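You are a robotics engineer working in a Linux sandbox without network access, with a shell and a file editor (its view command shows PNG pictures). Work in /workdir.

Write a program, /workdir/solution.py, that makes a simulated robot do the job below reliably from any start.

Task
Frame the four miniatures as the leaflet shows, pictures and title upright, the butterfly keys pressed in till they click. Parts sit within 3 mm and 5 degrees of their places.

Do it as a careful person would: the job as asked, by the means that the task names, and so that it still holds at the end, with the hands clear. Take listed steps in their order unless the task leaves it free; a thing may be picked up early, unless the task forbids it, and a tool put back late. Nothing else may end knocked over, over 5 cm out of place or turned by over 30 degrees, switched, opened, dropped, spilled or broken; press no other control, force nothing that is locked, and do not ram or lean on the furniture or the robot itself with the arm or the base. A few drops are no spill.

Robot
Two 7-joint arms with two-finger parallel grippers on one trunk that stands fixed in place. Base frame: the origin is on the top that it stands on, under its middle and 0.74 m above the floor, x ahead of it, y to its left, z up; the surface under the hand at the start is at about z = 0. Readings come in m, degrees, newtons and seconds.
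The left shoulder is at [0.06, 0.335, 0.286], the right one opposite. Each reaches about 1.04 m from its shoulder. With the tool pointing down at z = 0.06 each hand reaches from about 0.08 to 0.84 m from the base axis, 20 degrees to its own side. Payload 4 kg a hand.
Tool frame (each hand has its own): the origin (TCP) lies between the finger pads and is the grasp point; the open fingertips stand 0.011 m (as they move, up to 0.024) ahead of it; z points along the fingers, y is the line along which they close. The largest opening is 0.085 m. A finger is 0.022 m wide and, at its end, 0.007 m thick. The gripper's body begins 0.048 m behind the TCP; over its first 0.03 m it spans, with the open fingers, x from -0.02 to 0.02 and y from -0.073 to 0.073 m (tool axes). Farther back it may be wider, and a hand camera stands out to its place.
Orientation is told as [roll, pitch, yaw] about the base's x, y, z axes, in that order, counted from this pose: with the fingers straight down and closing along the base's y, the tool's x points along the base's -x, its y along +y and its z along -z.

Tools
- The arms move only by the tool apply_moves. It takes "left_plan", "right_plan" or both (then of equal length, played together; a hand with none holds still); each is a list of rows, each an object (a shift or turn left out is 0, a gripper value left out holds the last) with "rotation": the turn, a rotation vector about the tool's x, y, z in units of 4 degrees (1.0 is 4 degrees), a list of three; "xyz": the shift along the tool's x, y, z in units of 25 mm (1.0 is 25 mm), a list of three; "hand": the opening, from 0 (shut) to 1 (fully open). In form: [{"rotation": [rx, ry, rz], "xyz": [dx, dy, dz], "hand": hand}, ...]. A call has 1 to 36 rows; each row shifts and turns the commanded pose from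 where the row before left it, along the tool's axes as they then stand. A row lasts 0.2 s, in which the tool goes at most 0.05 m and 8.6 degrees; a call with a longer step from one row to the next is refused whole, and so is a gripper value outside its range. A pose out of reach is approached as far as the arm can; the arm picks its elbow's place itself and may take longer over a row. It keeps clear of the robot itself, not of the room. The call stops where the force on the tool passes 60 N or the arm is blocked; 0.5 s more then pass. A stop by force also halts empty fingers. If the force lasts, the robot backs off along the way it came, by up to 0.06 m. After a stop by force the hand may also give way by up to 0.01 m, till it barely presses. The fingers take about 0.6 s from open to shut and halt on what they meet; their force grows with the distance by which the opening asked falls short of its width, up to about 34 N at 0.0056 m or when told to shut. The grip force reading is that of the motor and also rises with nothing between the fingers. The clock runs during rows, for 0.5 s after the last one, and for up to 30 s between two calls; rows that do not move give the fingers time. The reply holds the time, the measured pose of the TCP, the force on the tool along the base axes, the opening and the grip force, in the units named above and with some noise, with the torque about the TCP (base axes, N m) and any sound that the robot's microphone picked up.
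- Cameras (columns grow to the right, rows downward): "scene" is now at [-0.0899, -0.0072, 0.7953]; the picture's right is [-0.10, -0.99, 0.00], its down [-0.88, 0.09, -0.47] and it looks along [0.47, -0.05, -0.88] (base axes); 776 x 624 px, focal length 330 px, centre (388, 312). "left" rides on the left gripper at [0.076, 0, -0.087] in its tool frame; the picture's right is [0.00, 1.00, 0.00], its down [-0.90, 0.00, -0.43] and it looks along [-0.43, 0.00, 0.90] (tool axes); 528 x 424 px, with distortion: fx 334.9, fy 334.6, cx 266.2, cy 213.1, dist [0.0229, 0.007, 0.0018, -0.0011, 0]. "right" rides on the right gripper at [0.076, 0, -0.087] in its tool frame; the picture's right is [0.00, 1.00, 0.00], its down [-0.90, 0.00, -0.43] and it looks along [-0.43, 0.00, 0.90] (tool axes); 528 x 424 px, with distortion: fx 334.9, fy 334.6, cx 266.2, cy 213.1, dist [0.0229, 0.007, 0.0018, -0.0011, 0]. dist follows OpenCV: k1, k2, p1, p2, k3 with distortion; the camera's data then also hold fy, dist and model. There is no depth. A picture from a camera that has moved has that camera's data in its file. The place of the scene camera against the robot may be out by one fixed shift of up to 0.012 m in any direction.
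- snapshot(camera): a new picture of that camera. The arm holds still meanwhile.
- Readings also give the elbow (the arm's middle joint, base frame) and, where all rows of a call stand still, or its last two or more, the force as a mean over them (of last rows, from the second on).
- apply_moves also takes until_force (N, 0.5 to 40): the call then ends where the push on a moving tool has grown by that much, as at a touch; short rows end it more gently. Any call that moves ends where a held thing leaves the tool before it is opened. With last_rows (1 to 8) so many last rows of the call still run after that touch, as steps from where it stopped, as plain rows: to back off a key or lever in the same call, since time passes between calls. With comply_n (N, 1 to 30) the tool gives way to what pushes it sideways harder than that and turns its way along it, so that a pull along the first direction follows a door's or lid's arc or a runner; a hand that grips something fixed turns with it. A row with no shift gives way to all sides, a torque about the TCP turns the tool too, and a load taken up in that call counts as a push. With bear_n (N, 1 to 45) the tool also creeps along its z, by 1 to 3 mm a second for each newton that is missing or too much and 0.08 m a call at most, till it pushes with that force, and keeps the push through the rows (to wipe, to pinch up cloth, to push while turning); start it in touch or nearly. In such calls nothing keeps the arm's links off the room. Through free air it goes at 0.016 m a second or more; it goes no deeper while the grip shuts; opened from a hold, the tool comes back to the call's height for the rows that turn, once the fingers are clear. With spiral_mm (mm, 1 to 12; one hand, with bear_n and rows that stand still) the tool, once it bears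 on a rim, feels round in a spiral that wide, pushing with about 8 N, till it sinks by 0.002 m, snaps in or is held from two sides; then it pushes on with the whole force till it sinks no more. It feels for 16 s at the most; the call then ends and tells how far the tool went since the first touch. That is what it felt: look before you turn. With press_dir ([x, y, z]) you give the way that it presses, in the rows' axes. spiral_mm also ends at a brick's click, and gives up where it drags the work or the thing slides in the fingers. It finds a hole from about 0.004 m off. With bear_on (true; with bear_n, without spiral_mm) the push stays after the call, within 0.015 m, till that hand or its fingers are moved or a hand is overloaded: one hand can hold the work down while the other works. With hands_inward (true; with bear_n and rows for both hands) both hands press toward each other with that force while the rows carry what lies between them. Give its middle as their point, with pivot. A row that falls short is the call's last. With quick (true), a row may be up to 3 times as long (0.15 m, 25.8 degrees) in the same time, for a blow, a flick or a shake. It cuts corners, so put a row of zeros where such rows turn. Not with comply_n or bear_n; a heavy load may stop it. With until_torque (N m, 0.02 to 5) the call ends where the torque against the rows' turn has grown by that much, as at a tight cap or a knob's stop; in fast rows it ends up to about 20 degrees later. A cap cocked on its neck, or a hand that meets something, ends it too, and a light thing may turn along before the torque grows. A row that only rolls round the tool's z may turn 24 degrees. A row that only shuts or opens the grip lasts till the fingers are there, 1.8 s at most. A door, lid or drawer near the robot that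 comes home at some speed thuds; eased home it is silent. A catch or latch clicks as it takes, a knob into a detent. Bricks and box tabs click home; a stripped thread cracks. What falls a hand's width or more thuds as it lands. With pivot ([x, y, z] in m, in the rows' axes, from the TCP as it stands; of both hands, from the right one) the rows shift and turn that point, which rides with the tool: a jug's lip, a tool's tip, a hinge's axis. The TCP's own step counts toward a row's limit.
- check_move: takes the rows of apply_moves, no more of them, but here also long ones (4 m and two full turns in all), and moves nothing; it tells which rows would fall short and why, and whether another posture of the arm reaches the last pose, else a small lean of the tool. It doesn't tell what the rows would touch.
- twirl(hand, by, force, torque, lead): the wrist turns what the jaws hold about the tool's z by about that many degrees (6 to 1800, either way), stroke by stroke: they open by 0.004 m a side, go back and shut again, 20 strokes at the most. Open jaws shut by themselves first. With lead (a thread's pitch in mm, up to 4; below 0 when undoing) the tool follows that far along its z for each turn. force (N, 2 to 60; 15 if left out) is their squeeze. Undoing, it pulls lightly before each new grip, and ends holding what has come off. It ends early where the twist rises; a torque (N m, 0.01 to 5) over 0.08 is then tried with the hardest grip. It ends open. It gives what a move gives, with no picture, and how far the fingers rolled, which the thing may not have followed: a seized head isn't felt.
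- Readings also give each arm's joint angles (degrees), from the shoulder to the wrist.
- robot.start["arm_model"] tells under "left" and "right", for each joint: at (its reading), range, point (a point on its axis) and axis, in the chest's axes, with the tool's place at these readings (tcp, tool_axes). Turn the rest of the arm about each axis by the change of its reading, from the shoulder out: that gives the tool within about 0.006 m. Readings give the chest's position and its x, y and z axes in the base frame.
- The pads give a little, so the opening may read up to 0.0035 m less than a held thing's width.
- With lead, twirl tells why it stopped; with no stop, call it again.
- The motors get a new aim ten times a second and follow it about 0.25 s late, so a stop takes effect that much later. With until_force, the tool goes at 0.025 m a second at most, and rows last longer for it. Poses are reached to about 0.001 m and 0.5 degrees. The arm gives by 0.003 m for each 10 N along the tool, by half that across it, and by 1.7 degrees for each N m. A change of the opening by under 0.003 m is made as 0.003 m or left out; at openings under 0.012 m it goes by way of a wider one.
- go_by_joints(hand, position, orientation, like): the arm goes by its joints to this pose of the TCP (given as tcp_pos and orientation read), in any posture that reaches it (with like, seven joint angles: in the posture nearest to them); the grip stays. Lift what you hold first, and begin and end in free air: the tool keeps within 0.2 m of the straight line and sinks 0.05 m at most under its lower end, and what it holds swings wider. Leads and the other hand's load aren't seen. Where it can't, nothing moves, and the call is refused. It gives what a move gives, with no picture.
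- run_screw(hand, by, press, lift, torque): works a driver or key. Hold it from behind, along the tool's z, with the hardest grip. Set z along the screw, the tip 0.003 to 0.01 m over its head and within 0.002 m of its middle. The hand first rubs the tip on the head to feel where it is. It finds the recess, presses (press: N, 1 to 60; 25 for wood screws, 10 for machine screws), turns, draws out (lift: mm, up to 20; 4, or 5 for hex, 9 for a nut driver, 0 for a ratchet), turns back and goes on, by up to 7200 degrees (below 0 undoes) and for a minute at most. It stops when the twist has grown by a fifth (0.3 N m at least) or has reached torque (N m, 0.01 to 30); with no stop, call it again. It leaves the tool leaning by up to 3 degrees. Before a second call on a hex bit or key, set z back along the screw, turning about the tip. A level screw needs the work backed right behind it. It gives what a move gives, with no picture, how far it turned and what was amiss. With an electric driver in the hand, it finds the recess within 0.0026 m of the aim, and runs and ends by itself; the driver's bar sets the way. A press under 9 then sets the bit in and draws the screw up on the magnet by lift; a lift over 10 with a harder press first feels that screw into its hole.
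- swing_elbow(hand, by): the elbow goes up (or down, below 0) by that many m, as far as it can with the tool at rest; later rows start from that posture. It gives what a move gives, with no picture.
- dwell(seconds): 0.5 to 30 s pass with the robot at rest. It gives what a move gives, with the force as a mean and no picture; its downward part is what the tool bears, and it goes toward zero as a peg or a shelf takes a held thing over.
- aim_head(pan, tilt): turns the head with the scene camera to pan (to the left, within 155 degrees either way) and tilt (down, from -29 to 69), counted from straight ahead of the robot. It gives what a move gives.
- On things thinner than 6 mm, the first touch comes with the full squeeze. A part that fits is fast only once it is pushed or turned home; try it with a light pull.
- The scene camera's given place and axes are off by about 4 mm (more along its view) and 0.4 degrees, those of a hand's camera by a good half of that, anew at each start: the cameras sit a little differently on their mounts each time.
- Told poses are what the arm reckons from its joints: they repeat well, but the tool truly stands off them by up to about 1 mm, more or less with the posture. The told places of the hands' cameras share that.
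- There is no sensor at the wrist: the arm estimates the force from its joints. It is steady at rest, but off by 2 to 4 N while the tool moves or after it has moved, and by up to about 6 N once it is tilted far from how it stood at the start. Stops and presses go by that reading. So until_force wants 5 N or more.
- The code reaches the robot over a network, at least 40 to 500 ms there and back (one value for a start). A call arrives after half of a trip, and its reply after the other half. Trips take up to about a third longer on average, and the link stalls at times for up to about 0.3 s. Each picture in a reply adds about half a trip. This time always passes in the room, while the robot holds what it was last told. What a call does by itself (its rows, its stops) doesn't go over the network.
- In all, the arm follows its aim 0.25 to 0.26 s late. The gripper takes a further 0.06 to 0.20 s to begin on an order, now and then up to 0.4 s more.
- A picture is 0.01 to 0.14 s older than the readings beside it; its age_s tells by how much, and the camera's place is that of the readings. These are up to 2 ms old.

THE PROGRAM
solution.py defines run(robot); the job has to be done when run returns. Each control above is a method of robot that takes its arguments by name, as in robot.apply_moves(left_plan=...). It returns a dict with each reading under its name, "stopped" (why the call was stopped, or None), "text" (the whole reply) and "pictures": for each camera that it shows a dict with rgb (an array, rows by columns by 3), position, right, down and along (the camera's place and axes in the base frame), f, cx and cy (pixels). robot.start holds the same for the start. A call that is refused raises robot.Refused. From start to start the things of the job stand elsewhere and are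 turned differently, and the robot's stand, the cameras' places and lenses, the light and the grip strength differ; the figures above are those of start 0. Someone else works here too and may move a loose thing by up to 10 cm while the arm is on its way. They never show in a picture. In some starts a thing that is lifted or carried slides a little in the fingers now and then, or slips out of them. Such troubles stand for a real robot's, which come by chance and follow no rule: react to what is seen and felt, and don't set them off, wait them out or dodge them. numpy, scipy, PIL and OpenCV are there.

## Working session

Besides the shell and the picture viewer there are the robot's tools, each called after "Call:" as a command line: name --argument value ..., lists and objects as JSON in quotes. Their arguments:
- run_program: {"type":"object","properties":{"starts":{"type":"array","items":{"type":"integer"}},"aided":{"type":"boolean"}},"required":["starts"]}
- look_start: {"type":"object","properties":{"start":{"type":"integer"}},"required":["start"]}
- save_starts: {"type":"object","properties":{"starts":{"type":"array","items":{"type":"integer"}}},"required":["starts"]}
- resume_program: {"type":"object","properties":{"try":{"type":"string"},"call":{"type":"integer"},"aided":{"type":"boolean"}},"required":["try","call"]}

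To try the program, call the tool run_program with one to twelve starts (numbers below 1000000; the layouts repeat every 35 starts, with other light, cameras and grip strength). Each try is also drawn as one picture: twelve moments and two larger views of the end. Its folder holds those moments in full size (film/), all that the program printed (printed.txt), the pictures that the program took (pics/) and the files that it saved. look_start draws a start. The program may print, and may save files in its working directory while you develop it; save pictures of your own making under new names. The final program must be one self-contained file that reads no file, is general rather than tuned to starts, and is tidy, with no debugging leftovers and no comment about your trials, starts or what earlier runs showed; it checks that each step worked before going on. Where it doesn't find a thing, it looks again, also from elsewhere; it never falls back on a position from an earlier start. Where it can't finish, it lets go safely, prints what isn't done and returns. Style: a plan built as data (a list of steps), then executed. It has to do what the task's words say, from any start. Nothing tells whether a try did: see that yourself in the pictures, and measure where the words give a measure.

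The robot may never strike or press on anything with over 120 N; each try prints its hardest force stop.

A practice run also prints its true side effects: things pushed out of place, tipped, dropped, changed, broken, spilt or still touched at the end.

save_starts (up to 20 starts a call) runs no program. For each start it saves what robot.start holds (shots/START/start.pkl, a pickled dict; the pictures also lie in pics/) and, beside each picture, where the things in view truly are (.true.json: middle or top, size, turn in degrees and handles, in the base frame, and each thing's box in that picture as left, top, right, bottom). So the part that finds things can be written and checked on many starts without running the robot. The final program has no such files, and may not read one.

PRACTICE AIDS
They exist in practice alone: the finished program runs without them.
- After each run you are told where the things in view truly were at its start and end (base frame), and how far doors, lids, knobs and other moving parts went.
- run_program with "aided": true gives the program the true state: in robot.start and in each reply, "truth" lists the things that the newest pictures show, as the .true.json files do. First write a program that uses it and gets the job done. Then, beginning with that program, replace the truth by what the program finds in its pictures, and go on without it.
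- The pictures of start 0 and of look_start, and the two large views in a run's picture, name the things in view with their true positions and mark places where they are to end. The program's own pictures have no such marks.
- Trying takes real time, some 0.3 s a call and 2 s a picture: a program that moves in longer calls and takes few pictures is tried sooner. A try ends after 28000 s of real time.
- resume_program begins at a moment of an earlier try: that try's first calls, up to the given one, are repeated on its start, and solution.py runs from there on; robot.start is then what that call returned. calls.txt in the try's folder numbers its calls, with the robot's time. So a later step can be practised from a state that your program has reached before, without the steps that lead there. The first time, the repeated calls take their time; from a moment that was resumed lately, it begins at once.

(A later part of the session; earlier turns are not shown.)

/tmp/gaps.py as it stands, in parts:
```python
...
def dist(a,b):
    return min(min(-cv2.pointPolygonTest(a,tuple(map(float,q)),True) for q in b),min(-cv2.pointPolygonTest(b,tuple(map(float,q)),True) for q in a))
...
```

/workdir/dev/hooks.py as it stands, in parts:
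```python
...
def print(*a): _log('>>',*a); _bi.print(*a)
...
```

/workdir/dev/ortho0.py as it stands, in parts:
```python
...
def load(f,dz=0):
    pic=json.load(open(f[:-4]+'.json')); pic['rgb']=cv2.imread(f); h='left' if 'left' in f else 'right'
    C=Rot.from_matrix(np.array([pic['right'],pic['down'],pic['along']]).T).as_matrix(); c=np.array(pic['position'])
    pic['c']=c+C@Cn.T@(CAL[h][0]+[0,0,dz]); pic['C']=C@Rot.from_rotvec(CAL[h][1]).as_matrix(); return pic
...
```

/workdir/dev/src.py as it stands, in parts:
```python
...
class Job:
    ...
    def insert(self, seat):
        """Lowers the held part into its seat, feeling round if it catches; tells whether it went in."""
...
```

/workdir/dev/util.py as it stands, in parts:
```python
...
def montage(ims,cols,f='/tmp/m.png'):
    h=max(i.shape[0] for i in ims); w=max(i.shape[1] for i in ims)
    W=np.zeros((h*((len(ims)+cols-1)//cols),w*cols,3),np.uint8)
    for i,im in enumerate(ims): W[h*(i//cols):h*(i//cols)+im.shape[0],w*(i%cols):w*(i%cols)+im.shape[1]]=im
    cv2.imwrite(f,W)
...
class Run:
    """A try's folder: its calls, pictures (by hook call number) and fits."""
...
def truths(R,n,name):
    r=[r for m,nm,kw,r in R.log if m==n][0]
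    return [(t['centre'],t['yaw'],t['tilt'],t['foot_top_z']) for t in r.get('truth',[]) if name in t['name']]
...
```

```bash
cd /workdir && sed -n 291,540p parts/h_job.py
```

```text
    def pick(self, part, grasp):
        """Grips the part and lifts it."""
        arms, kind = self.arms, part.kind

        def over(height):
            return part.pose @ pose(z=height) @ grasp.tool

        self.failed.append(over(0))
        arms.move(over(kind.shape.height + 14), opening=grasp.opening)
        self.check_before_grip(part)
        arms.feel(over(kind.shape.height + 4), over(0))
        part.lost = True
        if math.dist(arms.tool[:3, 3], over(0)[:3, 3]) > 2:
            raise Trouble(f'the fingers met something beside the {kind.name}')
        arms.set_fingers(0)
        if not -3.5 < arms.opening - grasp.width < 2:
            arms.set_fingers(grasp.opening)
            raise Trouble(f'the fingers did not close on the {kind.name}')
        self.failed.pop()
        self.loose.remove(part)
        error = inv(over(0)) @ arms.tool
        arms.load = (kind, grasp.tool @ pose(error[0, 3], 0, error[2, 3], pitch=turn_between(pose(), error)[1]))
        arms.width, arms.heard, self.clue = arms.opening, '', None
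        arms.rise()

    def let_go(self):
        arms = self.arms
        arms.load = None
        arms.set_fingers(arms.width + 5)
        arms.move(raised(arms.aim, 12), raised(arms.aim, 35), stride=12)

    def lay_down(self, spots):
        """Lays the held part on the bench, in the first of these poses that the hand can reach."""
        arms, (kind, held) = self.arms, self.arms.load
        for T in spots:
            above = raised(T @ held, SAFE_HEIGHT + 6)
            joints = arms.room.posture(arms.hand, [above, T @ held], arms.balls)[1]
            if joints is not None:
                arms.travel(above, joints)
                arms.move(raised(T @ held, 30))
                arms.feel(raised(T @ held, -8), force=6)
                doubtful = abs(arms.tool[2, 3] - (T @ held)[2, 3]) > 5
                self.loose.append(Part(kind, pose(*T[:2, 3], yaw=yaw_of(T)), lost=doubtful))
                self.roll_axis = T[:3, 0]
                return self.let_go()
        raise Trouble(f'there is no room to lay the {kind.name} down')

    # ---- putting it in

    def landmarks(self, place, mouldings=False):
        """The bare pegs, and if wanted the other mouldings, as shapes with their poses on the board."""
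        sides = [p for p in self.filled + [place] * mouldings if p.kind is MOULDINGS]
        return ([(PEG, T) for T in PEGS if all(math.dist(T[:2, 3], side.seat[:2, 3]) > 55 for side in sides)]
                + [(MOULDING_TOP, side.seat) for side in sides if mouldings and side is not place])

    def target(self, place):
        """What is measured to find a place, as a shape in the frame of its seat."""
        if place.kind is KEYS:
            return RECESS
        pins = [(MOULDING_TOP, BOTTOM.seat)] + [(pin, BOTTOM.seat @ T) for pin, T in PINS]
        return Group((shape, inv(place.seat) @ T) for shape, T in (pins if place.kind is TITLE else self.landmarks(place)))

    def measure(self, place):
        """Measures the held part and its seat in one picture; returns the seat."""
        arms, (kind, held) = self.arms, self.arms.load
        view = arms.look()
        part = held_pose(view, kind, arms.tool @ inv(held), arms.tool)
        if part.support < 0.45 or apart(part.pose, arms.tool @ inv(held))[1] > 12:
            raise Trouble(f'the {kind.name} is not square in the fingers')
        arms.load = (kind, inv(part.pose) @ arms.tool)
        view.hide(carry(part.pose, kind.shape.corners))
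        sigma = (3, 3, 0.05, 0.02, 0.02, 0.1) if kind is KEYS else (3, 3, 0.3, 0.1, 0.1, 1)
        seat = refine([view], self.target(place), self.board[arms.hand] @ place.seat, sigma, (2, 4))
        if seat.support < 0.4:
            raise Trouble(f'the place of the {place.name} cannot be made out')
        return seat.pose

    def insert(self, seat):
        """Lowers the held part into its seat, feeling round if it catches; tells whether it went in."""
        arms, (kind, held) = self.arms, self.arms.load

        def standing():
            return carry(inv(seat) @ arms.tool @ inv(held), (0, 0, 0))[2] - kind.stop

        aside = pose(y=-2.5) if kind is MOULDINGS else pose()
        arms.move(raised(seat @ aside @ held, min(kind.hover[2], kind.entry + 20)))
        arms.feel(raised(seat @ aside @ held, kind.entry + 4), raised(seat @ held, kind.entry + 3),
                  raised(seat @ held, kind.stop or -6))
        if 1.7 < standing() < kind.entry + 3:
            arms.bear(15, spiral_mm=4)
        if kind is TITLE and standing() < 3.5:
            arms.feel(raised(arms.aim, -10), force=15)
        return standing() < (2.4 if kind.shape is MINIATURE else 3.5)

    def sits(self, views, place):
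        """Whether the pictures show the place's part within 3 mm and 5 degrees of its seat, the right way up."""
        kind, board = place.kind, self.board[self.arms.hand]
        marks = refine(views, Group(self.landmarks(place, mouldings=True)), board, (3, 3, 0.3, 0.1, 0.1, 0.7), (2, 4))
        seat = (marks.pose if marks.support > 0.45 else board) @ place.seat
        found = refine(views, kind.shape, raised(seat, 0.5), (3, 3, 0.5, 0.2, 0.2, 3))
        error = inv(seat) @ upright(views[0], kind, found.pose)
        return (found.seen > 0.7 and genuine(views[0], kind, found, 0.55)
                and max(math.hypot(*error[:2, 3]), error[2, 3]) < 3 and apart(error, pose())[1] < 5)

    def take(self, place):
        """Gets a part for the place into a hand so that it can be fitted; returns the grasp, or None if it sits."""
        for _ in range(8):
            plan = self.approach(place)
            if plan is None:
                return None
            part, grasp = plan
            self.pick(part, grasp)
            if grasp.stopover is None:
                return grasp
            self.lay_down([grasp.stopover])
        raise Trouble(f'the {place.kind.name} cannot be gripped so that it reaches its place')

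    def fit(self, place):
        """Takes a part to its place in the frame and sees that it sits there."""
        arms, kind, grasp = self.arms, place.kind, self.take(place)
        if grasp is None:
            return
        turn = pose(yaw=grasp.turn)
        seat = self.board[arms.hand] @ place.seat @ turn
        hover = hover_pose(kind, seat, grasp.tool)
        joints = arms.room.posture(arms.hand, [hover, seat @ grasp.tool], hand_balls(grasp.opening))[1]
        for _ in range(2):
            arms.travel(hover, joints)
            seat = self.measure(place) @ turn
            if self.insert(seat):
                break
        else:
            raise Trouble(f'the {kind.name} does not go in')
        self.loose.append(Part(kind, seat, lost=True))
        self.let_go()
        arms.move(seat @ grasp.tool @ pose(*kind.look), opening=FULL_OPENING)
        if not self.sits([arms.look()], place):
            raise Trouble(f'the {kind.name} does not sit in its place')
        self.loose.pop()
        self.filled.append(place)

    def press(self, place):
        """Presses a key in with the shut fingers, harder and harder, till it clicks."""
        arms = self.arms
        if place not in self.filled:
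            self.fit(place)
        if 'snap' not in arms.heard:
            tops = {hand: self.board[hand] @ raised(place.seat, KEY.height + fingertip(0)) for hand in HANDS}
            pushes = [(hand, tops[hand] @ pose(yaw=spin) @ DOWN) for hand in HANDS for spin in (90, 270, 0, 180)]
            hand, (above, T), joints = arms.easiest([(hand, [raised(T, 22), T], 0) for hand, T in pushes], hand_balls(0))
            arms.use(hand)
            arms.set_fingers(0)
            arms.travel(above, joints)
            for force in (22, 38):
                if 'snap' not in arms.heard:
                    arms.feel(raised(T, -32), force=force)
            if 'snap' not in arms.heard:
                arms.bear(45)
            arms.move(above)
        if 'snap' not in arms.heard:
            self.upset.add(KEYS.name)
            self.filled.remove(place)
            self.loose.append(Part(TUMBLED_KEYS[0], raised(self.board[arms.hand] @ place.seat, 1)))
            raise Trouble('the key does not click; it has to come out again')

    def review(self):
        """Looks over the finished frame, and from nearer at each part that does not show well."""
        arms, amiss = self.arms, []
        views = arms.survey_from(arms.room.board[:3, 3] + (0, 0, 15), 190)
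        for place in PLACES:
            if not any(self.sits([view], place) for view in views):
                views = arms.survey_from((arms.room.board @ place.seat)[:3, 3], 110 + place.kind.shape.radius / 2) + views[:2]
                amiss += [place.name] * (not any(self.sits([view], place) for view in views[:2]))
        if amiss:
            raise Trouble('not seen in place: ' + ', '.join(amiss))

    # ---- carrying out the plan

    def free_hand(self):
        """Gets the working hand empty and into free air after something went wrong."""
        arms = self.arms
        self.loose, arms.fallen = self.loose + arms.fallen, []
        if arms.load:
            self.lay_down(self.free_spots(arms.load[0], arms.tool[:2, 3]))
        if arms.hand:
            arms.rise()

    def attempt(self, step):
        """Carries out a step, trying again after trouble; tells whether it got done."""
        for _ in range(step.tries):
            try:
                self.free_hand()
                step.action(self, *step.arguments)
                return True
            except (Trouble, self.robot.Refused) as trouble:
                print(f'{step.title}: {trouble}')
        return False

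    def stand_clear(self):
        self.free_hand()
        self.arms.park()


@dataclass(frozen=True)
class Step:
    title: str
    action: object
    arguments: tuple = ()
    tries: int = 3


BOTTOM = Place('pinned moulding', MOULDINGS, pose(0, -96), pinned=True)
PICTURES = [Place(MINIATURES[colour].name, MINIATURES[colour], pose(x, y))
            for colour, x, y in (('green', -36, 36), ('yellow', 36, 36), ('red', -36, -36), ('blue', 36, -36))]
SIDES = [Place(f'{name} moulding', MOULDINGS, pose(yaw=turn) @ BOTTOM.seat)
         for name, turn in (('right', 90), ('top', 180), ('left', 270))]
CORNERS = [Place(f'{name} key', KEYS, pose(yaw=turn) @ pose(96.2, 96.2, 12.5, yaw=-45))
           for name, turn in (('top right', 0), ('top left', 90), ('bottom left', 180), ('bottom right', 270))]
NAMEPLATE = Place('title plate', TITLE, raised(BOTTOM.seat, MOULDING.height))
PLACES = PICTURES + [BOTTOM] + SIDES + CORNERS + [NAMEPLATE]


def fitting(place):
    return Step(f'fit the {place.name}', Job.fit, (place,), tries=8)


PLAN = [
    Step('find the frame', Job.find_frame),
    *(Step(f'set up the {hand} camera', Job.calibrate, (hand,)) for hand in HANDS),
    Step('find the parts', Job.survey),
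    *(fitting(place) for place in PICTURES + [BOTTOM] + SIDES),
    *(step for place in CORNERS for step in (fitting(place), Step(f'press the {place.name}', Job.press, (place,), tries=6))),
    fitting(NAMEPLATE),
    Step('look over the frame', Job.review, tries=2),
]


def run(robot):
    job, left = Job(robot), list(PLAN)
    try:
        while left and job.attempt(left[0]):
            left.pop(0)
    finally:
        job.attempt(Step('stand clear', Job.stand_clear))
        print('Not done: ' + '; '.join(step.title for step in left) if left else 'The miniatures are framed.')
```

```bash
cd /workdir && cat dev/show.sh; cat dev/hooks.py; cat dev/util.py; grep -n ">>" runs/015_start17/log.txt | head -40
```

```text
#!/bin/bash
# show.sh run from to : compact log between hook calls
awk -v a=$2 -v b=$3 '{ if ($1 ~ /^[0-9]+$/) n=$1+0; if (n>=a && n<=b) print }' /workdir/runs/$1/log.txt | grep -v "sup 0\.[0-${4:-4}]" | sed -e 's/ \[[-0-9]*, [-0-9]*, [-0-9]*, [-0-9]*, [-0-9]*, [-0-9]*, [-0-9]*\]//' -e "s/'until_force': /uf/" -e 's/stopped in row [0-9]* ([a-z]* hand): //' -e 's/, /,/g' -e 's/   */ /g' -e 's/-0\.0,/0,/g' -e 's/\b0\.0,/0,/g' | cut -c1-170
# ======== development hooks (not part of the final program)
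import pickle as _pickle, time as _time, traceback as _tb, builtins as _bi, sys as _sys
_LOG=[]; _TXT=[]
def _vec(T): return np.round(np.r_[T[:3,3],Rotation.from_matrix(T[:3,:3]).as_euler('xyz',degrees=True)],2).tolist()
def _log(*a): _TXT.append(' '.join(str(x) for x in a))
def print(*a): _log('>>',*a); _bi.print(*a)
class _Rec:
    def __init__(s,robot): s._r=robot; s.start=robot.start; s.Refused=robot.Refused; s.n=0; s.keep('start',{},robot.start)
    def keep(s,name,kw,r):
        r=dict(r); r['pictures']={k:{a:b for a,b in p.items() if a!='rgb'} for k,p in (r.get('pictures') or {}).items()}; _LOG.append((s.n,name,kw,r))
    def __getattr__(s,name):
        def call(**kw):
            s.n+=1; t=_time.time()
            if s.n>800: raise RuntimeError('too many calls')
            try: r=getattr(s._r,name)(**kw)
            except s._r.Refused as e:
                _LOG.append((s.n,name,kw,str(e))); _log(s.n,name,'REFUSED',e); raise
            s.keep(name,kw,r)
            h=kw.get('hand') or ('left' if 'left_plan' in kw else 'right')
            if 'time_s' in r and name!='snapshot':
                extra={k:v for k,v in r.items() if not k.startswith(('left','right','chest','head','time','text','pictures','truth','stopped'))}
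                opt={k:v for k,v in kw.items() if k in('until_force','bear_n','spiral_mm')}
                _log(s.n,name[:5],h[0],opt or '','t',r['time_s'],np.round(np.array(r[h+'_tcp_pos'])*1000,1).tolist(),r[h+'_orientation'],'F',r[h+'_wrist_force'],'w',round(r[h+'_grip_width']*1000,1),r[h+'_finger_force'],np.round(r[h+'_joint angles']).astype(int).tolist(),(r['stopped'] or '').replace('the force on the tool changed by as much as was asked; the commanded pose now lies on the row\'s line, as far along as the tool got','touch'),extra or '')
            else: _log(s.n,name,kw.get('camera',''))
            return r
        return call
_refine=refine
_vinit=View.__init__
def _vi(s,*a,**k): _vinit(s,*a,**k); s.n=_LOG[-1][0]
View.__init__=_vi
_NAMES={id(v):k for k,v in list(globals().items()) if isinstance(v,(Prism,Round))}
_NAMES.update({id(IN_HAND[MOULDING]):'MOULDING',id(IN_HAND[KEY]):'KEY'})
def _spec(s):
    return _NAMES.get(id(s)) or ([(_spec(m),T) for m,T in s.members] if isinstance(s,Group) else ('round',s.rings))
_SEEN=[]
def _who():
    f=_sys._getframe(2)
    return f.f_code.co_qualname.split('.<locals>')[0].split('.')[-1]
def refine(views,shape,guess,*a,**k):
    view=views[-1]; s=_refine(views,shape,guess,*a,**k); _SEEN.append(dict(n=view.n,cam=view.pose,free=np.packbits(view.free),shape=_spec(shape),guess=guess,args=a,kw=k,pose=s.pose,support=s.support,seen=s.seen,who=_who(),ns=[v.n for v in views],cams=[v.pose for v in views]))
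    if _SEEN[-1]['who']!='held_pose': _log('     fit',_SEEN[-1]['who'],_NAMES.get(id(shape),'group'),_vec(s.pose),'d',_vec(inv(guess)@s.pose),'sup %.2f seen %.2f'%(s.support,s.seen))
    return s
_held=held_pose
def held_pose(view,kind,expected,tool):
    s=_held(view,kind,expected,tool); _log('     fit held',kind.name,_vec(s.pose),'d',_vec(inv(expected)@s.pose),'sup %.2f seen %.2f'%(s.support,s.seen)); return s
_run=run
def run(robot):
    t=_time.time(); rec=_Rec(robot)
    try: _run(rec)
    except Exception: _log(_tb.format_exc()); print('CRASH',repr(_sys.exc_info()[1]),[(f.lineno,f.name) for f in _tb.extract_tb(_sys.exc_info()[2])][-4:])
    finally:
        last=[r for _,_,_,r in _LOG if isinstance(r,dict) and 'time_s' in r][-1]
        _bi.print('calls',rec.n,'sim',last['time_s'],'real',round(_time.time()-t))
        open('log.txt','w').write('\n'.join(_TXT)+'\n'); _pickle.dump(_LOG,open('log.pkl','wb')); _pickle.dump(_SEEN,open('fits.pkl','wb'))
import sys,json,pickle,glob,os,time
sys.path.insert(0,'/workdir/dev')
import numpy as np,cv2
np.set_printoptions(precision=2,suppress=True,linewidth=200)
import src as S
from src import *
def loadpic(f):
    p=json.load(open(f[:-4]+'.json')); p['rgb']=cv2.imread(f)[...,::-1].copy(); return p
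def vec(T):
    return np.r_[T[:3,3],Rotation.from_matrix(T[:3,:3]).as_euler('xyz',degrees=True)]
def truth(s):
    T={}
    for f in glob.glob(f'/workdir/shots/{s}/pics/*.true.json'):
        for t in json.load(open(f))['things']: T[(t['name'],tuple(t['centre']))]=t
    return list(T.values())
def tpose(t):
    return pose(t['centre'][0]*1000,t['centre'][1]*1000,t['foot_top_z'][0]*1000,yaw=t['yaw']+(45 if 'key' in t['name'] else 0))
def overlay(view,items,scale=2,crop=None):
    im=cv2.resize(view.image[...,::-1].astype(np.uint8),None,fx=scale,fy=scale,interpolation=cv2.INTER_CUBIC)
    m=cv2.resize(view.free,None,fx=scale,fy=scale,interpolation=cv2.INTER_NEAREST)
    cs,_=cv2.findContours(m,cv2.RETR_LIST,cv2.CHAIN_APPROX_SIMPLE); cv2.drawContours(im,cs,-1,(255,0,255),1)
    for shape,T,col in items:
        P,_,w=shape.edges(carry(inv(T),view.pose[:3,3]))
        for p in (view.project(carry(T,P))+.5)*scale-.5: cv2.circle(im,(int(round(p[0])),int(round(p[1]))),1 if scale>1 else 0,col,-1)
    if crop is not None:
        (x,y),r=crop; x=int(x*scale);y=int(y*scale); r=int(r*scale)
        im=cv2.copyMakeBorder(im,r,r,r,r,0)[max(y,0):max(y,0)+2*r,max(x,0):max(x,0)+2*r]
    return im
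def montage(ims,cols,f='/tmp/m.png'):
    h=max(i.shape[0] for i in ims); w=max(i.shape[1] for i in ims)
    W=np.zeros((h*((len(ims)+cols-1)//cols),w*cols,3),np.uint8)
    for i,im in enumerate(ims): W[h*(i//cols):h*(i//cols)+im.shape[0],w*(i%cols):w*(i%cols)+im.shape[1]]=im
    cv2.imwrite(f,W)
def mkshape(spec):
    if isinstance(spec,str): return getattr(S,spec)
    if isinstance(spec,tuple): return Round(*spec[1])
    return Group((mkshape(m),T) for m,T in spec)
class Run:
    """A try's folder: its calls, pictures (by hook call number) and fits."""
    def __init__(s,name):
        s.dir='/workdir/runs/'+name; s.log=pickle.load(open(s.dir+'/log.pkl','rb')); s.fits=pickle.load(open(s.dir+'/fits.pkl','rb'))
        snaps=[(n,kw['camera']) for n,name,kw,r in s.log if name=='snapshot']
        files=sorted(f for f in glob.glob(s.dir+'/pics/*.png') if not os.path.basename(f).startswith('000'))
        files.sort(key=lambda f:int(os.path.basename(f).split('_')[0]))
        s.file=dict(zip([n for n,c in snaps][::-1],files[::-1]))
    def view(s,fit):
        v=View(loadpic(s.file[fit['n']]),fit['cam']); v.free=np.unpackbits(fit['free'])[:v.free.size].reshape(v.free.shape).copy(); return v
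    def reading(s,n):
        return [r for m,name,kw,r in s.log if m<=n and isinstance(r,dict) and 'left_tcp_pos' in r][-1]
    def tool(s,n):
        h=[kw['camera'] for m,name,kw,r in s.log if m==n][0]; r=s.reading(n)
        return pose(*(1000*np.array(r[h+'_tcp_pos'])),*r[h+'_orientation'])@DOWN
def crops(R,items,r=70,scale=3,cols=4,f='/tmp/m.png'):
    """items: (call n, base point or None)"""
    ims=[]
    for n,pt in items:
        fs=[q for q in R.fits if n in q['ns']]
        v=View(loadpic(R.file[n]),fs[0]['cams'][fs[0]['ns'].index(n)] if fs else told_pose(loadpic(R.file[n])))
        c=v.project(np.array([pt],float))[0] if pt is not None else (264,212)
        im=overlay(v,[],scale,(c,r)).copy(); cv2.putText(im,str(n),(4,18),0,0.6,(255,255,255),2); ims.append(im)
    if f: montage(ims,cols,f)
    return ims
def truths(R,n,name):
    r=[r for m,nm,kw,r in R.log if m==n][0]
    return [(t['centre'],t['yaw'],t['tilt'],t['foot_top_z']) for t in r.get('truth',[]) if name in t['name']]
def kind_of(t):
    n=t['name']
    if 'key' in n: return S.KEYS
    if 'plate' in n: return S.TITLE
    if 'mould' in n: return S.MOULDINGS
    for c,k in S.MINIATURES.items():
        if 'mini' in n and c in n: return k
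def pictures(names,who=None):
    """(run, n, view, truth list) for each hand picture that has a fit."""
    for name in names:
        R=Run(name); done=set(); L={n:(nm,kw,r) for n,nm,kw,r in R.log}
        for f in R.fits:
            if f['n'] in done or L[f['n']][1].get('camera') not in('left','right') or (who and f['who'] not in who): continue
            done.add(f['n']); yield R,f['n'],R.view(f),L[f['n']][2].get('truth',[]),f['who']
117:>> fit the blue miniature: the blue miniature slipped out of the fingers
163:>> fit the pinned moulding: the moulding slipped out of the fingers
181:>> fit the pinned moulding: the moulding slipped out of the fingers
256:>> fit the pinned moulding: the moulding is out of reach
312:>> fit the pinned moulding: the moulding is out of reach
615:>> fit the pinned moulding: no moulding is to be found
674:>> fit the pinned moulding: the moulding is out of reach
730:>> fit the pinned moulding: the moulding is out of reach
786:>> fit the pinned moulding: the moulding is out of reach
788:>> Not done: fit the pinned moulding; fit the right moulding; fit the top moulding; fit the left moulding; fit the top right key; press the top right key; fit the top left key; press the top left key; upset; fit the bottom left key; press the bottom left key; fit the bottom right key; press the bottom right key; upset; fit the title plate; look over the frame
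```

View /workdir/runs/015_start17/film.png

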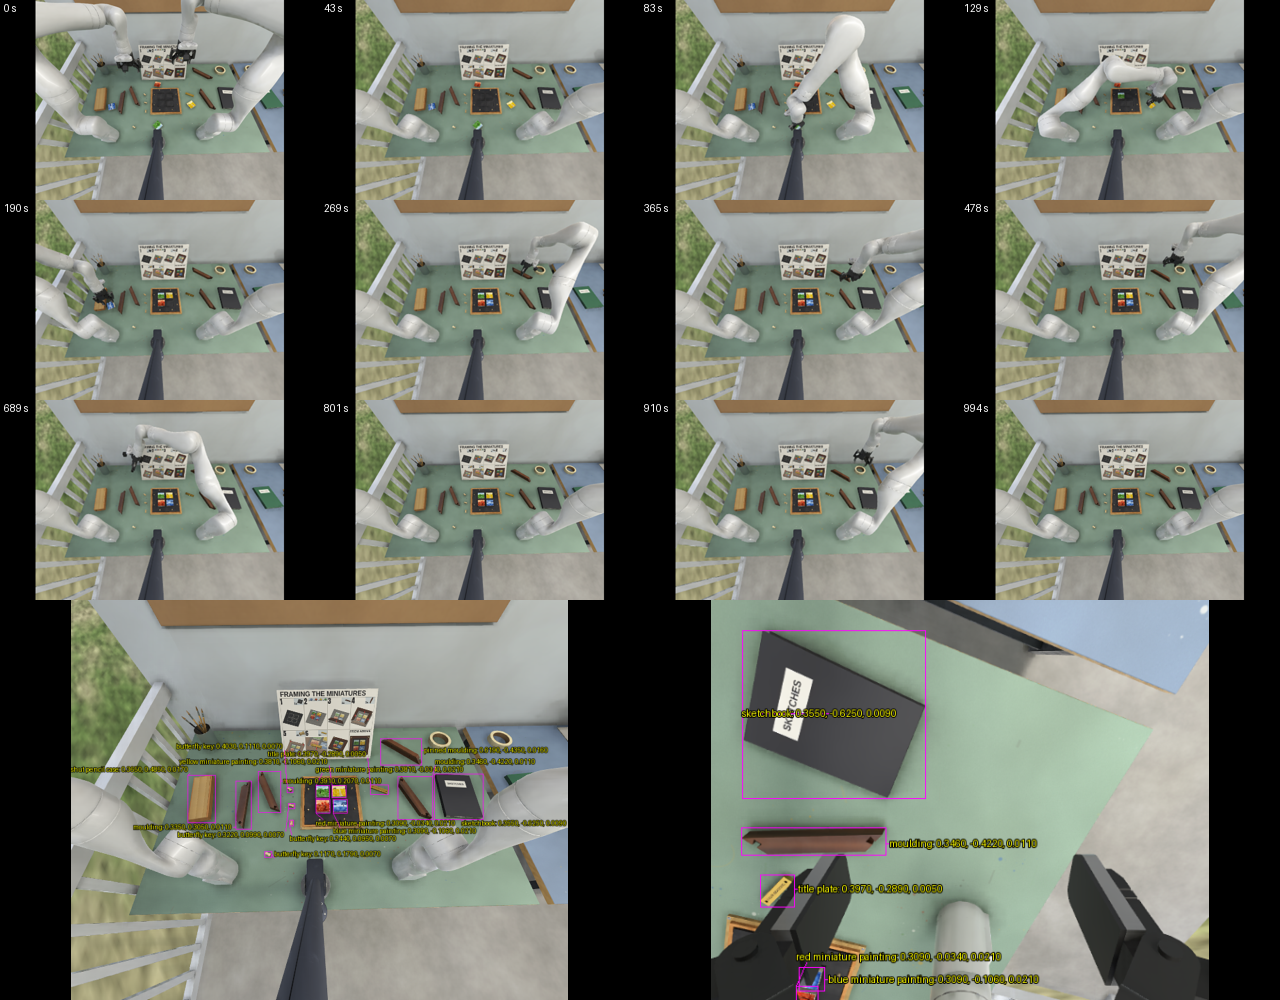

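```bash
cd /workdir && sed -n 140,262p runs/015_start17/log.txt | grep -v "sup 0\.[0-3]" | sed -e 's/stopped in row [0-9]* ([a-z]* hand): //' -e 's/, /,/g' | cut -c1-230
```

```text
92 apply r  t 237.4 [286.6,374.7,26.8] [0.2,9.9,-75.1] F [0.5,-1.2,0.4] w 55.9 20.9 [65,72,-20,37,14,65,30]  
93 apply r  t 239.4 [286.7,374.8,86.7] [0.2,9.9,-75.1] F [1.3,0.5,-0.9] w 55.9 20.6 [65,68,-20,34,14,71,30]  
94 go_by r  t 247.1 [305.7,-106.4,96.8] [0.0,10.1,179.9] F [1.2,0.3,-0.7] w 55.9 20.8 [14,29,-46,130,55,36,-103]  
95 snapshot right
     fit held blue miniature [308.77,-106.88,69.9,0.61,-0.01,-90.29] d [0.48,-0.73,-0.11,0.41,-0.01,-0.19] sup 0.97 seen 0.77
     fit measure group [309.21,-106.79,15.37,-0.0,0.03,-90.11] d [0.5,0.1,0.37,-0.0,0.03,-0.02] sup 0.96 seen 0.38
96 apply r  t 249.7 [306.2,-105.8,65.6] [0.0,9.5,180.0] F [0.7,-0.4,0.3] w 55.9 20.4 [18,33,-41,132,63,32,-111]  
97 apply r {'until_force': 8.0} t 252.8 [306.2,-105.6,41.4] [0.0,9.7,180.0] F [-0.9,-0.8,1.1] w 55.9 20.8 [23,36,-35,133,72,29,-120] touch 
98 apply r  t 254.2 [306.3,-105.7,41.3] [0.0,9.7,180.0] F [-0.5,-0.7,0.3] w 61.2 0.1 [23,36,-35,133,72,29,-120]  
99 apply r  t 255.6 [306.7,-106.1,76.9] [-0.1,9.4,-180.0] F [-0.2,-0.3,-0.5] w 61.2 0.2 [17,31,-42,131,59,33,-107]  
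100 apply r  t 257.1 [289.2,-106.7,135.0] [0.0,9.8,-179.9] F [0.3,-1.1,-0.2] w 85.1 0.0 [9,22,-53,129,43,40,-94]  
101 snapshot right
     fit sits group [344.97,-70.47,14.71,-0.02,-0.02,-90.06] d [0.12,-0.19,-0.29,-0.02,-0.02,0.02] sup 0.94 seen 0.66
     fit sits MINIATURE [309.74,-106.03,15.71,-0.06,-0.01,-90.43] d [-0.39,0.81,0.47,-0.04,0.01,-0.37] sup 0.95 seen 1.00
102 go_by r  t 261.8 [617.5,-464.9,161.3] [0.2,-0.2,50.7] F [-0.1,1.3,-1.1] w 85.1 0.0 [-25,45,-23,70,17,68,-127]  
103 snapshot right
     fit spot MOULDING [635.24,-444.95,-0.0,0.0,0.0,51.01] d [0.24,0.44,-0.0,0.0,0.0,0.01] sup 0.87 seen 1.00
104 apply r  t 265.0 [629.3,-452.5,67.7] [0.2,-0.1,50.8] F [-0.6,-0.9,-0.7] w 45.2 0.2 [-23,52,-21,74,19,58,-130]  
105 snapshot right
     fit check_before_grip MOULDING [635.42,-445.13,0.0,-0.0,-0.0,51.08] d [-0.02,-0.26,0.01,-0.0,-0.0,0.07] sup 0.83 seen 0.96
106 apply r {'until_force': 8.0} t 268.9 [629.1,-453.0,31.4] [0.2,-0.1,50.8] F [0.1,-1.0,0.3] w 45.2 0.0 [-23,56,-21,75,21,54,-131]  
107 apply r  t 270.4 [629.2,-452.8,31.4] [0.2,-0.1,51.3] F [0.5,-1.2,-0.4] w 31.9 20.6 [-23,56,-21,75,21,54,-131]  
108 apply r  t 272.6 [629.2,-452.8,91.4] [0.2,-0.1,51.3] F [-1.1,-0.4,-0.7] w 0.0 14.7 [-24,51,-22,72,19,60,-130] the held thing left the tool; the commanded pose is now the measured one 
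>> fit the pinned moulding: the moulding slipped out of the fingers
109 apply r  t 274.4 [629.3,-452.8,91.1] [0.2,-0.1,51.3] F [-1.0,-0.4,-0.5] w 85.1 0.0 [-24,51,-22,72,19,60,-130]  
110 go_by r  t 276.8 [654.3,-424.1,174.2] [-0.1,10.2,90.1] F [0.5,-1.0,-1.2] w 85.1 0.0 [-16,48,-25,64,30,74,-101]  
111 snapshot right
112 apply r  t 278.5 [603.8,-423.9,174.5] [-0.3,10.2,90.0] F [0.0,-0.6,0.4] w 85.1 0.0 [-18,41,-25,77,29,68,-103]  
113 snapshot right
     fit spot MOULDING [625.03,-436.96,-0.0,-0.0,0.0,40.08] d [0.32,-0.14,-0.0,-0.0,0.0,1.08] sup 0.86 seen 1.00
114 go_by r  t 285.1 [606.2,-452.9,162.0] [-0.1,0.0,39.9] F [-1.2,-0.1,-0.3] w 85.1 0.1 [-13,41,-1,74,1,65,-128]  
115 snapshot right
     fit spot MOULDING [625.14,-437.06,-0.0,0.0,0.0,40.1] d [0.02,-0.15,-0.0,0.0,0.0,1.1] sup 0.87 seen 1.00
116 apply r  t 288.3 [618.0,-442.7,67.7] [-0.1,0.0,40.0] F [0.4,-0.6,-0.2] w 45.2 0.0 [-11,49,0,78,0,54,-128]  
117 snapshot right
     fit check_before_grip MOULDING [625.74,-436.4,-0.0,0.0,-0.0,40.07] d [0.89,0.12,0.0,0.0,-0.0,-0.03] sup 0.86 seen 0.96
118 apply r {'until_force': 8.0} t 292.2 [618.3,-442.8,30.9] [-0.1,0.0,40.0] F [0.3,0.8,0.4] w 45.2 0.1 [-12,52,-1,79,1,49,-129]  
119 apply r  t 293.8 [618.5,-442.8,31.4] [0.0,0.0,40.0] F [0.3,0.6,0.2] w 31.9 20.8 [-12,52,-1,79,1,49,-129]  
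120 apply r  t 295.8 [618.2,-442.3,91.4] [-0.1,0.0,40.0] F [-0.1,-0.8,0.4] w 0.0 16.8 [-12,47,0,77,0,56,-129] the held thing left the tool; the commanded pose is now the measured one 
>> fit the pinned moulding: the moulding slipped out of the fingers
121 apply r  t 297.9 [618.1,-442.3,91.0] [-0.1,0.0,40.0] F [-0.2,-0.8,0.4] w 85.1 0.1 [-12,47,0,77,0,56,-129]  
122 go_by r  t 300.6 [643.8,-413.8,174.3] [-0.1,10.1,90.0] F [-0.6,-0.9,-0.9] w 85.1 0.1 [-16,47,-27,66,31,73,-103]  
123 snapshot right
124 apply r  t 302.6 [593.1,-414.3,174.1] [-0.2,10.1,89.9] F [-0.3,-0.6,-1.2] w 85.1 0.0 [-18,40,-27,79,30,67,-106]  
125 snapshot right
     fit spot MOULDING [618.66,-433.04,0.0,-0.0,0.0,-132.74] d [4.18,0.95,0.0,-0.0,0.0,-0.74] sup 0.49 seen 1.00
126 go_by r  t 309.1 [516.1,-180.4,183.7] [1.6,7.4,118.0] F [-0.9,-1.8,-1.4] w 85.1 0.0 [2,35,-33,89,28,66,-106]  
127 go_by r  t 311.8 [610.7,-84.7,175.6] [2.3,4.3,146.4] F [-0.4,-0.9,0.5] w 85.1 0.0 [16,48,-24,61,24,75,-73]  
128 go_by r  t 314.4 [416.5,216.3,161.6] [0.4,0.1,-155.8] F [0.4,-0.1,-0.1] w 85.1 0.0 [50,57,-22,45,19,81,-41]  
129 snapshot right
     fit inspect MOULDING [335.0,304.76,-0.01,0.0,-0.0,0.02] d [-0.11,0.36,-0.0,-0.0,-0.0,0.03] sup 0.89 seen 0.78
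     fit spot MOULDING [391.17,207.22,-0.0,-0.0,0.0,24.53] d [-1.27,-0.57,-0.0,-0.0,0.0,0.53] sup 0.78 seen 1.00
     fit spot MOULDING [335.01,304.76,-0.0,-0.0,-0.0,0.02] d [1.43,-0.29,-0.0,-0.0,-0.0,0.02] sup 0.89 seen 0.78
130 go_by r  t 319.3 [544.9,-147.9,170.0] [-4.5,0.7,-159.2] F [0.3,-0.1,0.2] w 85.1 0.0 [0,38,-30,84,15,62,-11]  
131 go_by r  t 322.7 [367.5,-411.7,161.4] [-0.2,0.0,-159.2] F [0.2,-0.2,-0.7] w 85.1 0.0 [-56,22,-53,121,23,48,11]  
132 snapshot right
     fit spot MOULDING [346.37,-421.88,-0.0,0.0,-0.0,21.37] d [0.1,0.93,-0.0,0.0,-0.0,0.37] sup 0.86 seen 1.00
133 go_by r  t 327.9 [193.1,-696.0,370.6] [-0.1,-0.2,110.1] F [0.8,-0.6,-0.1] w 85.1 0.0 [-69,10,1,83,0,87,1]  
134 snapshot scene
     fit list_parts MOULDING [603.15,-421.07,-0.0,-0.0,-0.0,-132.82] d [0.71,-0.5,-0.0,-0.0,-0.0,-0.82] sup 0.78 seen 1.00
135 go_by r  t 333.9 [619.7,-403.3,161.3] [0.1,-0.2,-132.9] F [0.7,-0.2,0.7] w 85.1 0.2 [-22,45,-28,72,21,68,40]  
136 snapshot right
137 go_by r  t 339.4 [192.8,-697.1,369.9] [0.1,0.1,110.2] F [0.2,-1.3,0.0] w 85.1 0.0 [-69,10,1,83,0,86,1]  
138 snapshot right
139 go_by r  t 342.5 [193.1,-696.2,370.0] [0.1,0.1,110.2] F [0.3,-1.7,-0.5] w 85.1 0.1 [-69,10,1,84,0,86,0]  
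140 go_by l  t 343.6 [193.5,696.6,369.8] [-0.1,0.1,-110.0] F [-1.0,1.0,0.0] w 84.7 0.1 [-70,10,0,83,0,86,0]  
141 snapshot left
142 go_by l  t 346.6 [193.5,696.6,369.8] [-0.1,0.1,-110.0] F [-1.1,0.9,0.2] w 84.7 0.2 [-70,10,0,83,0,86,0]  
143 go_by r  t 349.4 [574.9,-395.6,173.2] [0.0,10.1,-179.8] F [-1.5,-1.0,0.2] w 85.1 0.0 [-30,34,-33,94,23,49,-11]  
144 snapshot right
145 apply r  t 351.0 [574.3,-446.1,173.6] [-0.2,10.1,-179.9] F [0.5,-1.0,-0.2] w 85.1 0.0 [-36,35,-34,92,22,50,-4]  
146 snapshot right
     fit spot MOULDING [629.12,-425.6,-0.0,0.0,-0.0,-132.48] d [-0.62,4.09,-0.0,0.0,-0.0,-0.48] sup 0.41 seen 1.00
147 go_by r  t 356.5 [581.0,-384.3,174.0] [0.0,10.1,-179.8] F [0.5,-1.6,0.6] w 85.1 0.1 [-27,34,-32,93,22,49,-12]  
148 snapshot right
149 apply r  t 358.1 [581.6,-435.3,174.3] [-0.1,10.2,-179.8] F [-0.4,-0.9,0.0] w 85.1 0.0 [-34,35,-34,91,22,50,-6]  
150 snapshot right
151 go_by r  t 364.5 [421.4,-385.4,173.5] [-0.1,10.1,-180.0] F [0.7,-0.9,1.2] w 85.1 0.3 [-54,20,-55,121,26,39,-17]  
152 snapshot right
153 apply r  t 366.2 [421.5,-435.6,173.5] [-0.3,10.0,180.0] F [0.8,0.5,0.0] w 85.1 0.1 [-62,23,-55,119,25,40,-8]  
154 snapshot right
     fit spot MOULDING [345.83,-422.52,-0.0,0.0,-0.0,21.57] d [-5.29,0.54,-0.0,0.0,-0.0,0.57] sup 0.88 seen 1.00
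     fit resting MOULDING [342.76,-422.54,-6.63,2.08,2.19,21.31] d [-8.16,1.63,-6.63,2.08,2.19,0.31] sup 0.89 seen 1.00
     fit resting MOULDING [345.79,-422.38,-0.07,-0.38,-0.64,21.32] d [2.64,-0.71,6.7,-2.46,-2.82,0.11] sup 0.92 seen 1.00
     fit resting MOULDING [348.64,-419.39,-3.18,5.02,5.72,21.57] d [-8.65,2.78,-15.18,5.02,5.72,0.57] sup 0.83 seen 1.00
     fit resting MOULDING [345.79,-422.38,-0.05,-0.37,-0.64,21.32] d [-4.04,-1.48,2.88,-5.39,-6.36,0.3] sup 0.92 seen 1.00
     fit resting MOULDING [353.12,-415.76,0.27,10.34,8.35,21.64] d [-15.29,4.39,-25.73,10.34,8.35,0.64] sup 0.77 seen 1.00
     fit resting MOULDING [349.26,-421.37,1.89,-0.31,1.25,21.65] d [-5.83,-3.59,1.45,-10.73,-6.98,1.28] sup 0.83 seen 1.00
155 go_by r  t 373.5 [608.0,-541.3,174.0] [0.1,10.0,135.2] F [-1.2,-0.7,-0.1] w 85.1 0.0 [-34,41,-28,78,28,59,-44]  
156 snapshot right
157 apply r  t 375.2 [571.8,-577.5,174.3] [0.0,10.1,135.2] F [0.1,-1.4,-0.3] w 85.1 0.1 [-40,38,-28,83,26,56,-40]  
158 snapshot right
159 go_by r  t 381.9 [581.5,-214.6,174.0] [0.2,9.9,180.0] F [0.2,-1.4,-0.3] w 85.1 0.1 [-6,35,-32,90,27,52,-35]  
160 snapshot right
161 apply r  t 383.8 [581.2,-265.2,173.4] [0.0,9.9,180.0] F [0.3,-1.2,1.3] w 85.1 0.1 [-13,34,-32,92,26,51,-29]  
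162 snapshot right
     fit sits group [344.4,-70.17,14.96,-0.0,0.01,-89.83] d [-0.17,-0.77,-0.04,-0.0,0.01,0.26] sup 0.89 seen 0.25
     fit spot MOULDING [596.71,-187.07,0.0,0.0,0.0,92.51] d [1.14,1.98,0.0,0.0,0.0,-0.49] sup 0.48 seen 1.00
     fit spot MOULDING [706.09,-289.94,0.0,0.0,-0.0,131.32] d [-1.4,-0.87,0.0,0.0,-0.0,2.32] sup 0.58 seen 0.55
>> fit the pinned moulding: the moulding is out of reach
163 go_by r  t 391.9 [193.4,-696.5,370.0] [-0.2,-0.1,110.3] F [0.0,-1.1,-0.1] w 85.1 0.2 [-70,10,0,83,0,86,1]  
164 snapshot scene
     fit list_parts MOULDING [603.04,-421.16,-0.0,-0.0,-0.0,-132.86] d [0.85,-0.53,-0.0,-0.0,-0.0,-0.86] sup 0.78 seen 1.00
165 go_by r  t 397.6 [620.6,-402.2,161.1] [0.1,0.0,-132.6] F [-0.1,-0.5,-0.5] w 85.1 0.0 [-22,45,-28,72,21,68,40]  
166 snapshot right
     fit spot MOULDING [623.48,-417.86,0.0,0.0,0.0,47.33] d [0.9,0.57,0.0,0.0,0.0,-0.67] sup 0.40 seen 1.00
```

```bash
cd /workdir && python3 - <<'E'
import sys; sys.path.insert(0,'dev')
from util import *
R=Run('015_start17')
for n in (103,111,117,123,125,136,166): print(n,truths(R,n,'pinned'))
ims=[cv2.imread(R.file[n]) for n in (117,123,125,136)]
montage(ims,2)
E
```

```text
103 [([0.635, -0.445, 0.016], 51.0, 0, [0.0, 0.031])]
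111 [([0.626, -0.437, 0.016], 40.0, 0, [0.0, 0.031])]
117 [([0.626, -0.437, 0.016], 40.0, 0, [0.0, 0.031])]
123 [([0.619, -0.435, 0.016], 48.0, 90, [0.0, 0.032])]
125 [([0.619, -0.435, 0.016], 48.0, 90, [0.0, 0.032])]
136 [([0.619, -0.435, 0.016], 48.0, 90, [0.0, 0.032])]
166 [([0.619, -0.435, 0.016], 48.0, 90, [0.0, 0.032])]
```

View /tmp/m.png

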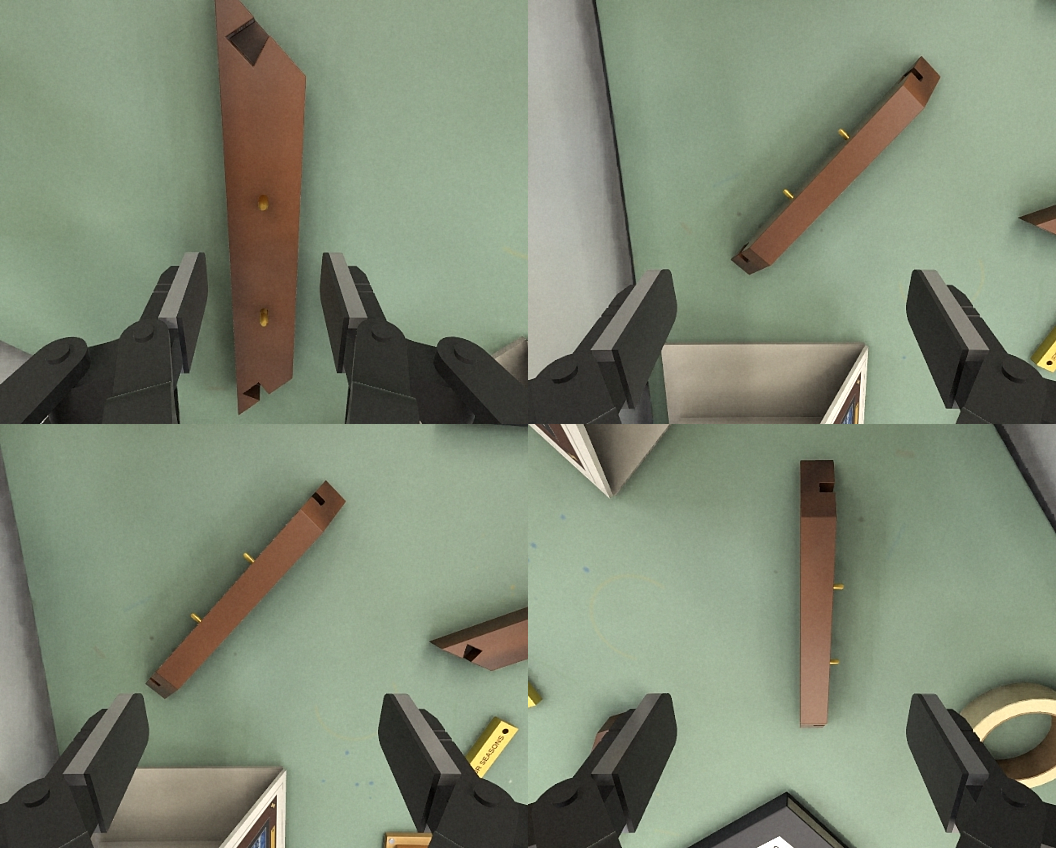

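```bash
cd /workdir && cat > /tmp/slips.py <<'E'
import sys,re; sys.path.insert(0,'/workdir/dev')
from util import *
for d in sorted(glob.glob('/workdir/runs/0*')):
    if not os.path.exists(d+'/log.pkl') or not os.path.exists(d+'/log.txt'): continue
    L=pickle.load(open(d+'/log.pkl','rb')); txt=open(d+'/log.txt').read().split('\n'); n=0; out=[]
    for line in txt:
        m=re.match(r'(\d+) ',line)
        if m: n=int(m.group(1))
        m=re.search(r'>> .*: the (.*) slipped',line)
        if m:
            name=m.group(1); i=[k for k,x in enumerate(L) if x[0]==n][0]; _,nm,kw,r=L[i]
            h=kw.get('hand') or ('left' if 'left_plan' in kw else 'right'); p=np.array(r[h+'_tcp_pos'])
            res=None
            for x in L[i:i+14]:
                if x[1]=='snapshot' and isinstance(x[3],dict):
                    ts=[t for t in x[3].get('truth',[]) if name.split()[-1] in t['name'] and (len(name.split())<2 or name.split()[0] in t['name'])]
                    ts=[t for t in ts if math.dist(t['centre'][:2],p[:2])<0.2]
                    if ts: t=min(ts,key=lambda t:math.dist(t['centre'][:2],p[:2])); res=(t['centre'],t['yaw'],t['tilt'],t['foot_top_z']); break
            print(os.path.basename(d),n,name,nm[:5],np.round(p*1000).astype(int).tolist(),res)
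E
python3 /tmp/slips.py
```

```text
008_start0 25 green miniature go_by [445, 54, 96] None
010_start1 125 moulding apply [324, -382, 91] ([0.314, -0.385, 0.011], -5.0, 0, [0.0, 0.022])
010_start1 231 butterfly key go_by [404, 172, 89] ([0.422, 0.176, 0.007], 4.0, 180, [0.0, 0.013])
010_start1 243 butterfly key go_by [426, 180, 86] ([0.42, 0.142, 0.006], -94.0, 90, [-0.011, 0.023])
010_start3 591 moulding apply [270, -110, 86] ([0.26, -0.117, 0.016], 0.0, 0, [0.0, 0.031])
010_start3 744 butterfly key go_by [297, 225, 89] ([0.129, 0.266, 0.007], -123.0, 0, [0.0, 0.013])
010_start4 49 yellow miniature go_by [388, -125, 94] ([0.388, -0.127, 0.025], -105.0, 0, [0.019, 0.031])
010_start4 331 butterfly key go_by [172, -146, 93] None
011_start1 74 blue miniature go_by [327, -91, 93] ([0.319, -0.093, 0.025], -87.0, 0, [0.019, 0.031])
011_start1 211 butterfly key go_by [381, 86, 92] ([0.371, 0.081, 0.006], 139.0, 90, [-0.011, 0.023])
011_start1 363 title plate go_by [218, -80, 84] ([0.191, -0.126, 0.005], -105.0, 180, [0.0, 0.009])
011_start3 136 moulding apply [518, 352, 77] ([0.516, 0.343, 0.011], -96.0, 0, [0.0, 0.022])
011_start4 247 title plate apply [169, -231, 87] ([0.169, -0.231, 0.005], 144.0, 0, [0.0, 0.009])
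013_start19 44 yellow miniature go_by [330, -172, 92] ([0.332, -0.187, 0.02], -61.0, 18, [0.002, 0.037])
013_start19 101 blue miniature apply [482, 201, 84] ([0.483, 0.202, 0.006], 102.0, 0, [0.0, 0.012])
014_start19 31 green miniature go_by [395, 120, 82] None
015_start11 52 yellow miniature go_by [491, -442, 86] ([0.493, -0.446, 0.006], 101.0, 0, [0.0, 0.012])
015_start11 101 blue miniature go_by [452, -129, 88] ([0.456, -0.117, 0.012], -140.0, 10, [0.0, 0.025])
015_start11 114 blue miniature go_by [447, -86, 92] ([0.482, -0.105, 0.006], -104.0, 0, [0.0, 0.012])
015_start11 160 moulding apply [141, 151, 91] ([0.136, 0.143, 0.011], 19.0, 0, [0.0, 0.022])
015_start11 362 butterfly key go_by [170, -24, 85] ([0.164, 0.051, 0.006], -75.0, 90, [-0.011, 0.023])
015_start11 532 title plate go_by [516, -460, 94] ([0.502, -0.482, 0.005], -137.0, 0, [0.0, 0.009])
015_start14 43 yellow miniature go_by [385, -111, 93] ([0.386, -0.115, 0.025], -99.0, 0, [0.019, 0.031])
015_start14 708 title plate apply [485, -390, 78] ([0.485, -0.39, 0.009], 5.0, 90, [0.0, 0.018])
015_start17 75 blue miniature go_by [296, 382, 86] ([0.286, 0.378, 0.006], 15.0, 0, [0.0, 0.012])
015_start17 108 moulding apply [629, -453, 91] ([0.626, -0.437, 0.016], 40.0, 0, [0.0, 0.031])
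015_start17 120 moulding apply [618, -442, 91] ([0.619, -0.435, 0.016], 48.0, 90, [0.0, 0.032])
015_start19 178 butterfly key go_by [460, 66, 89] ([0.49, 0.097, 0.006], -29.0, 90, [-0.011, 0.023])
```

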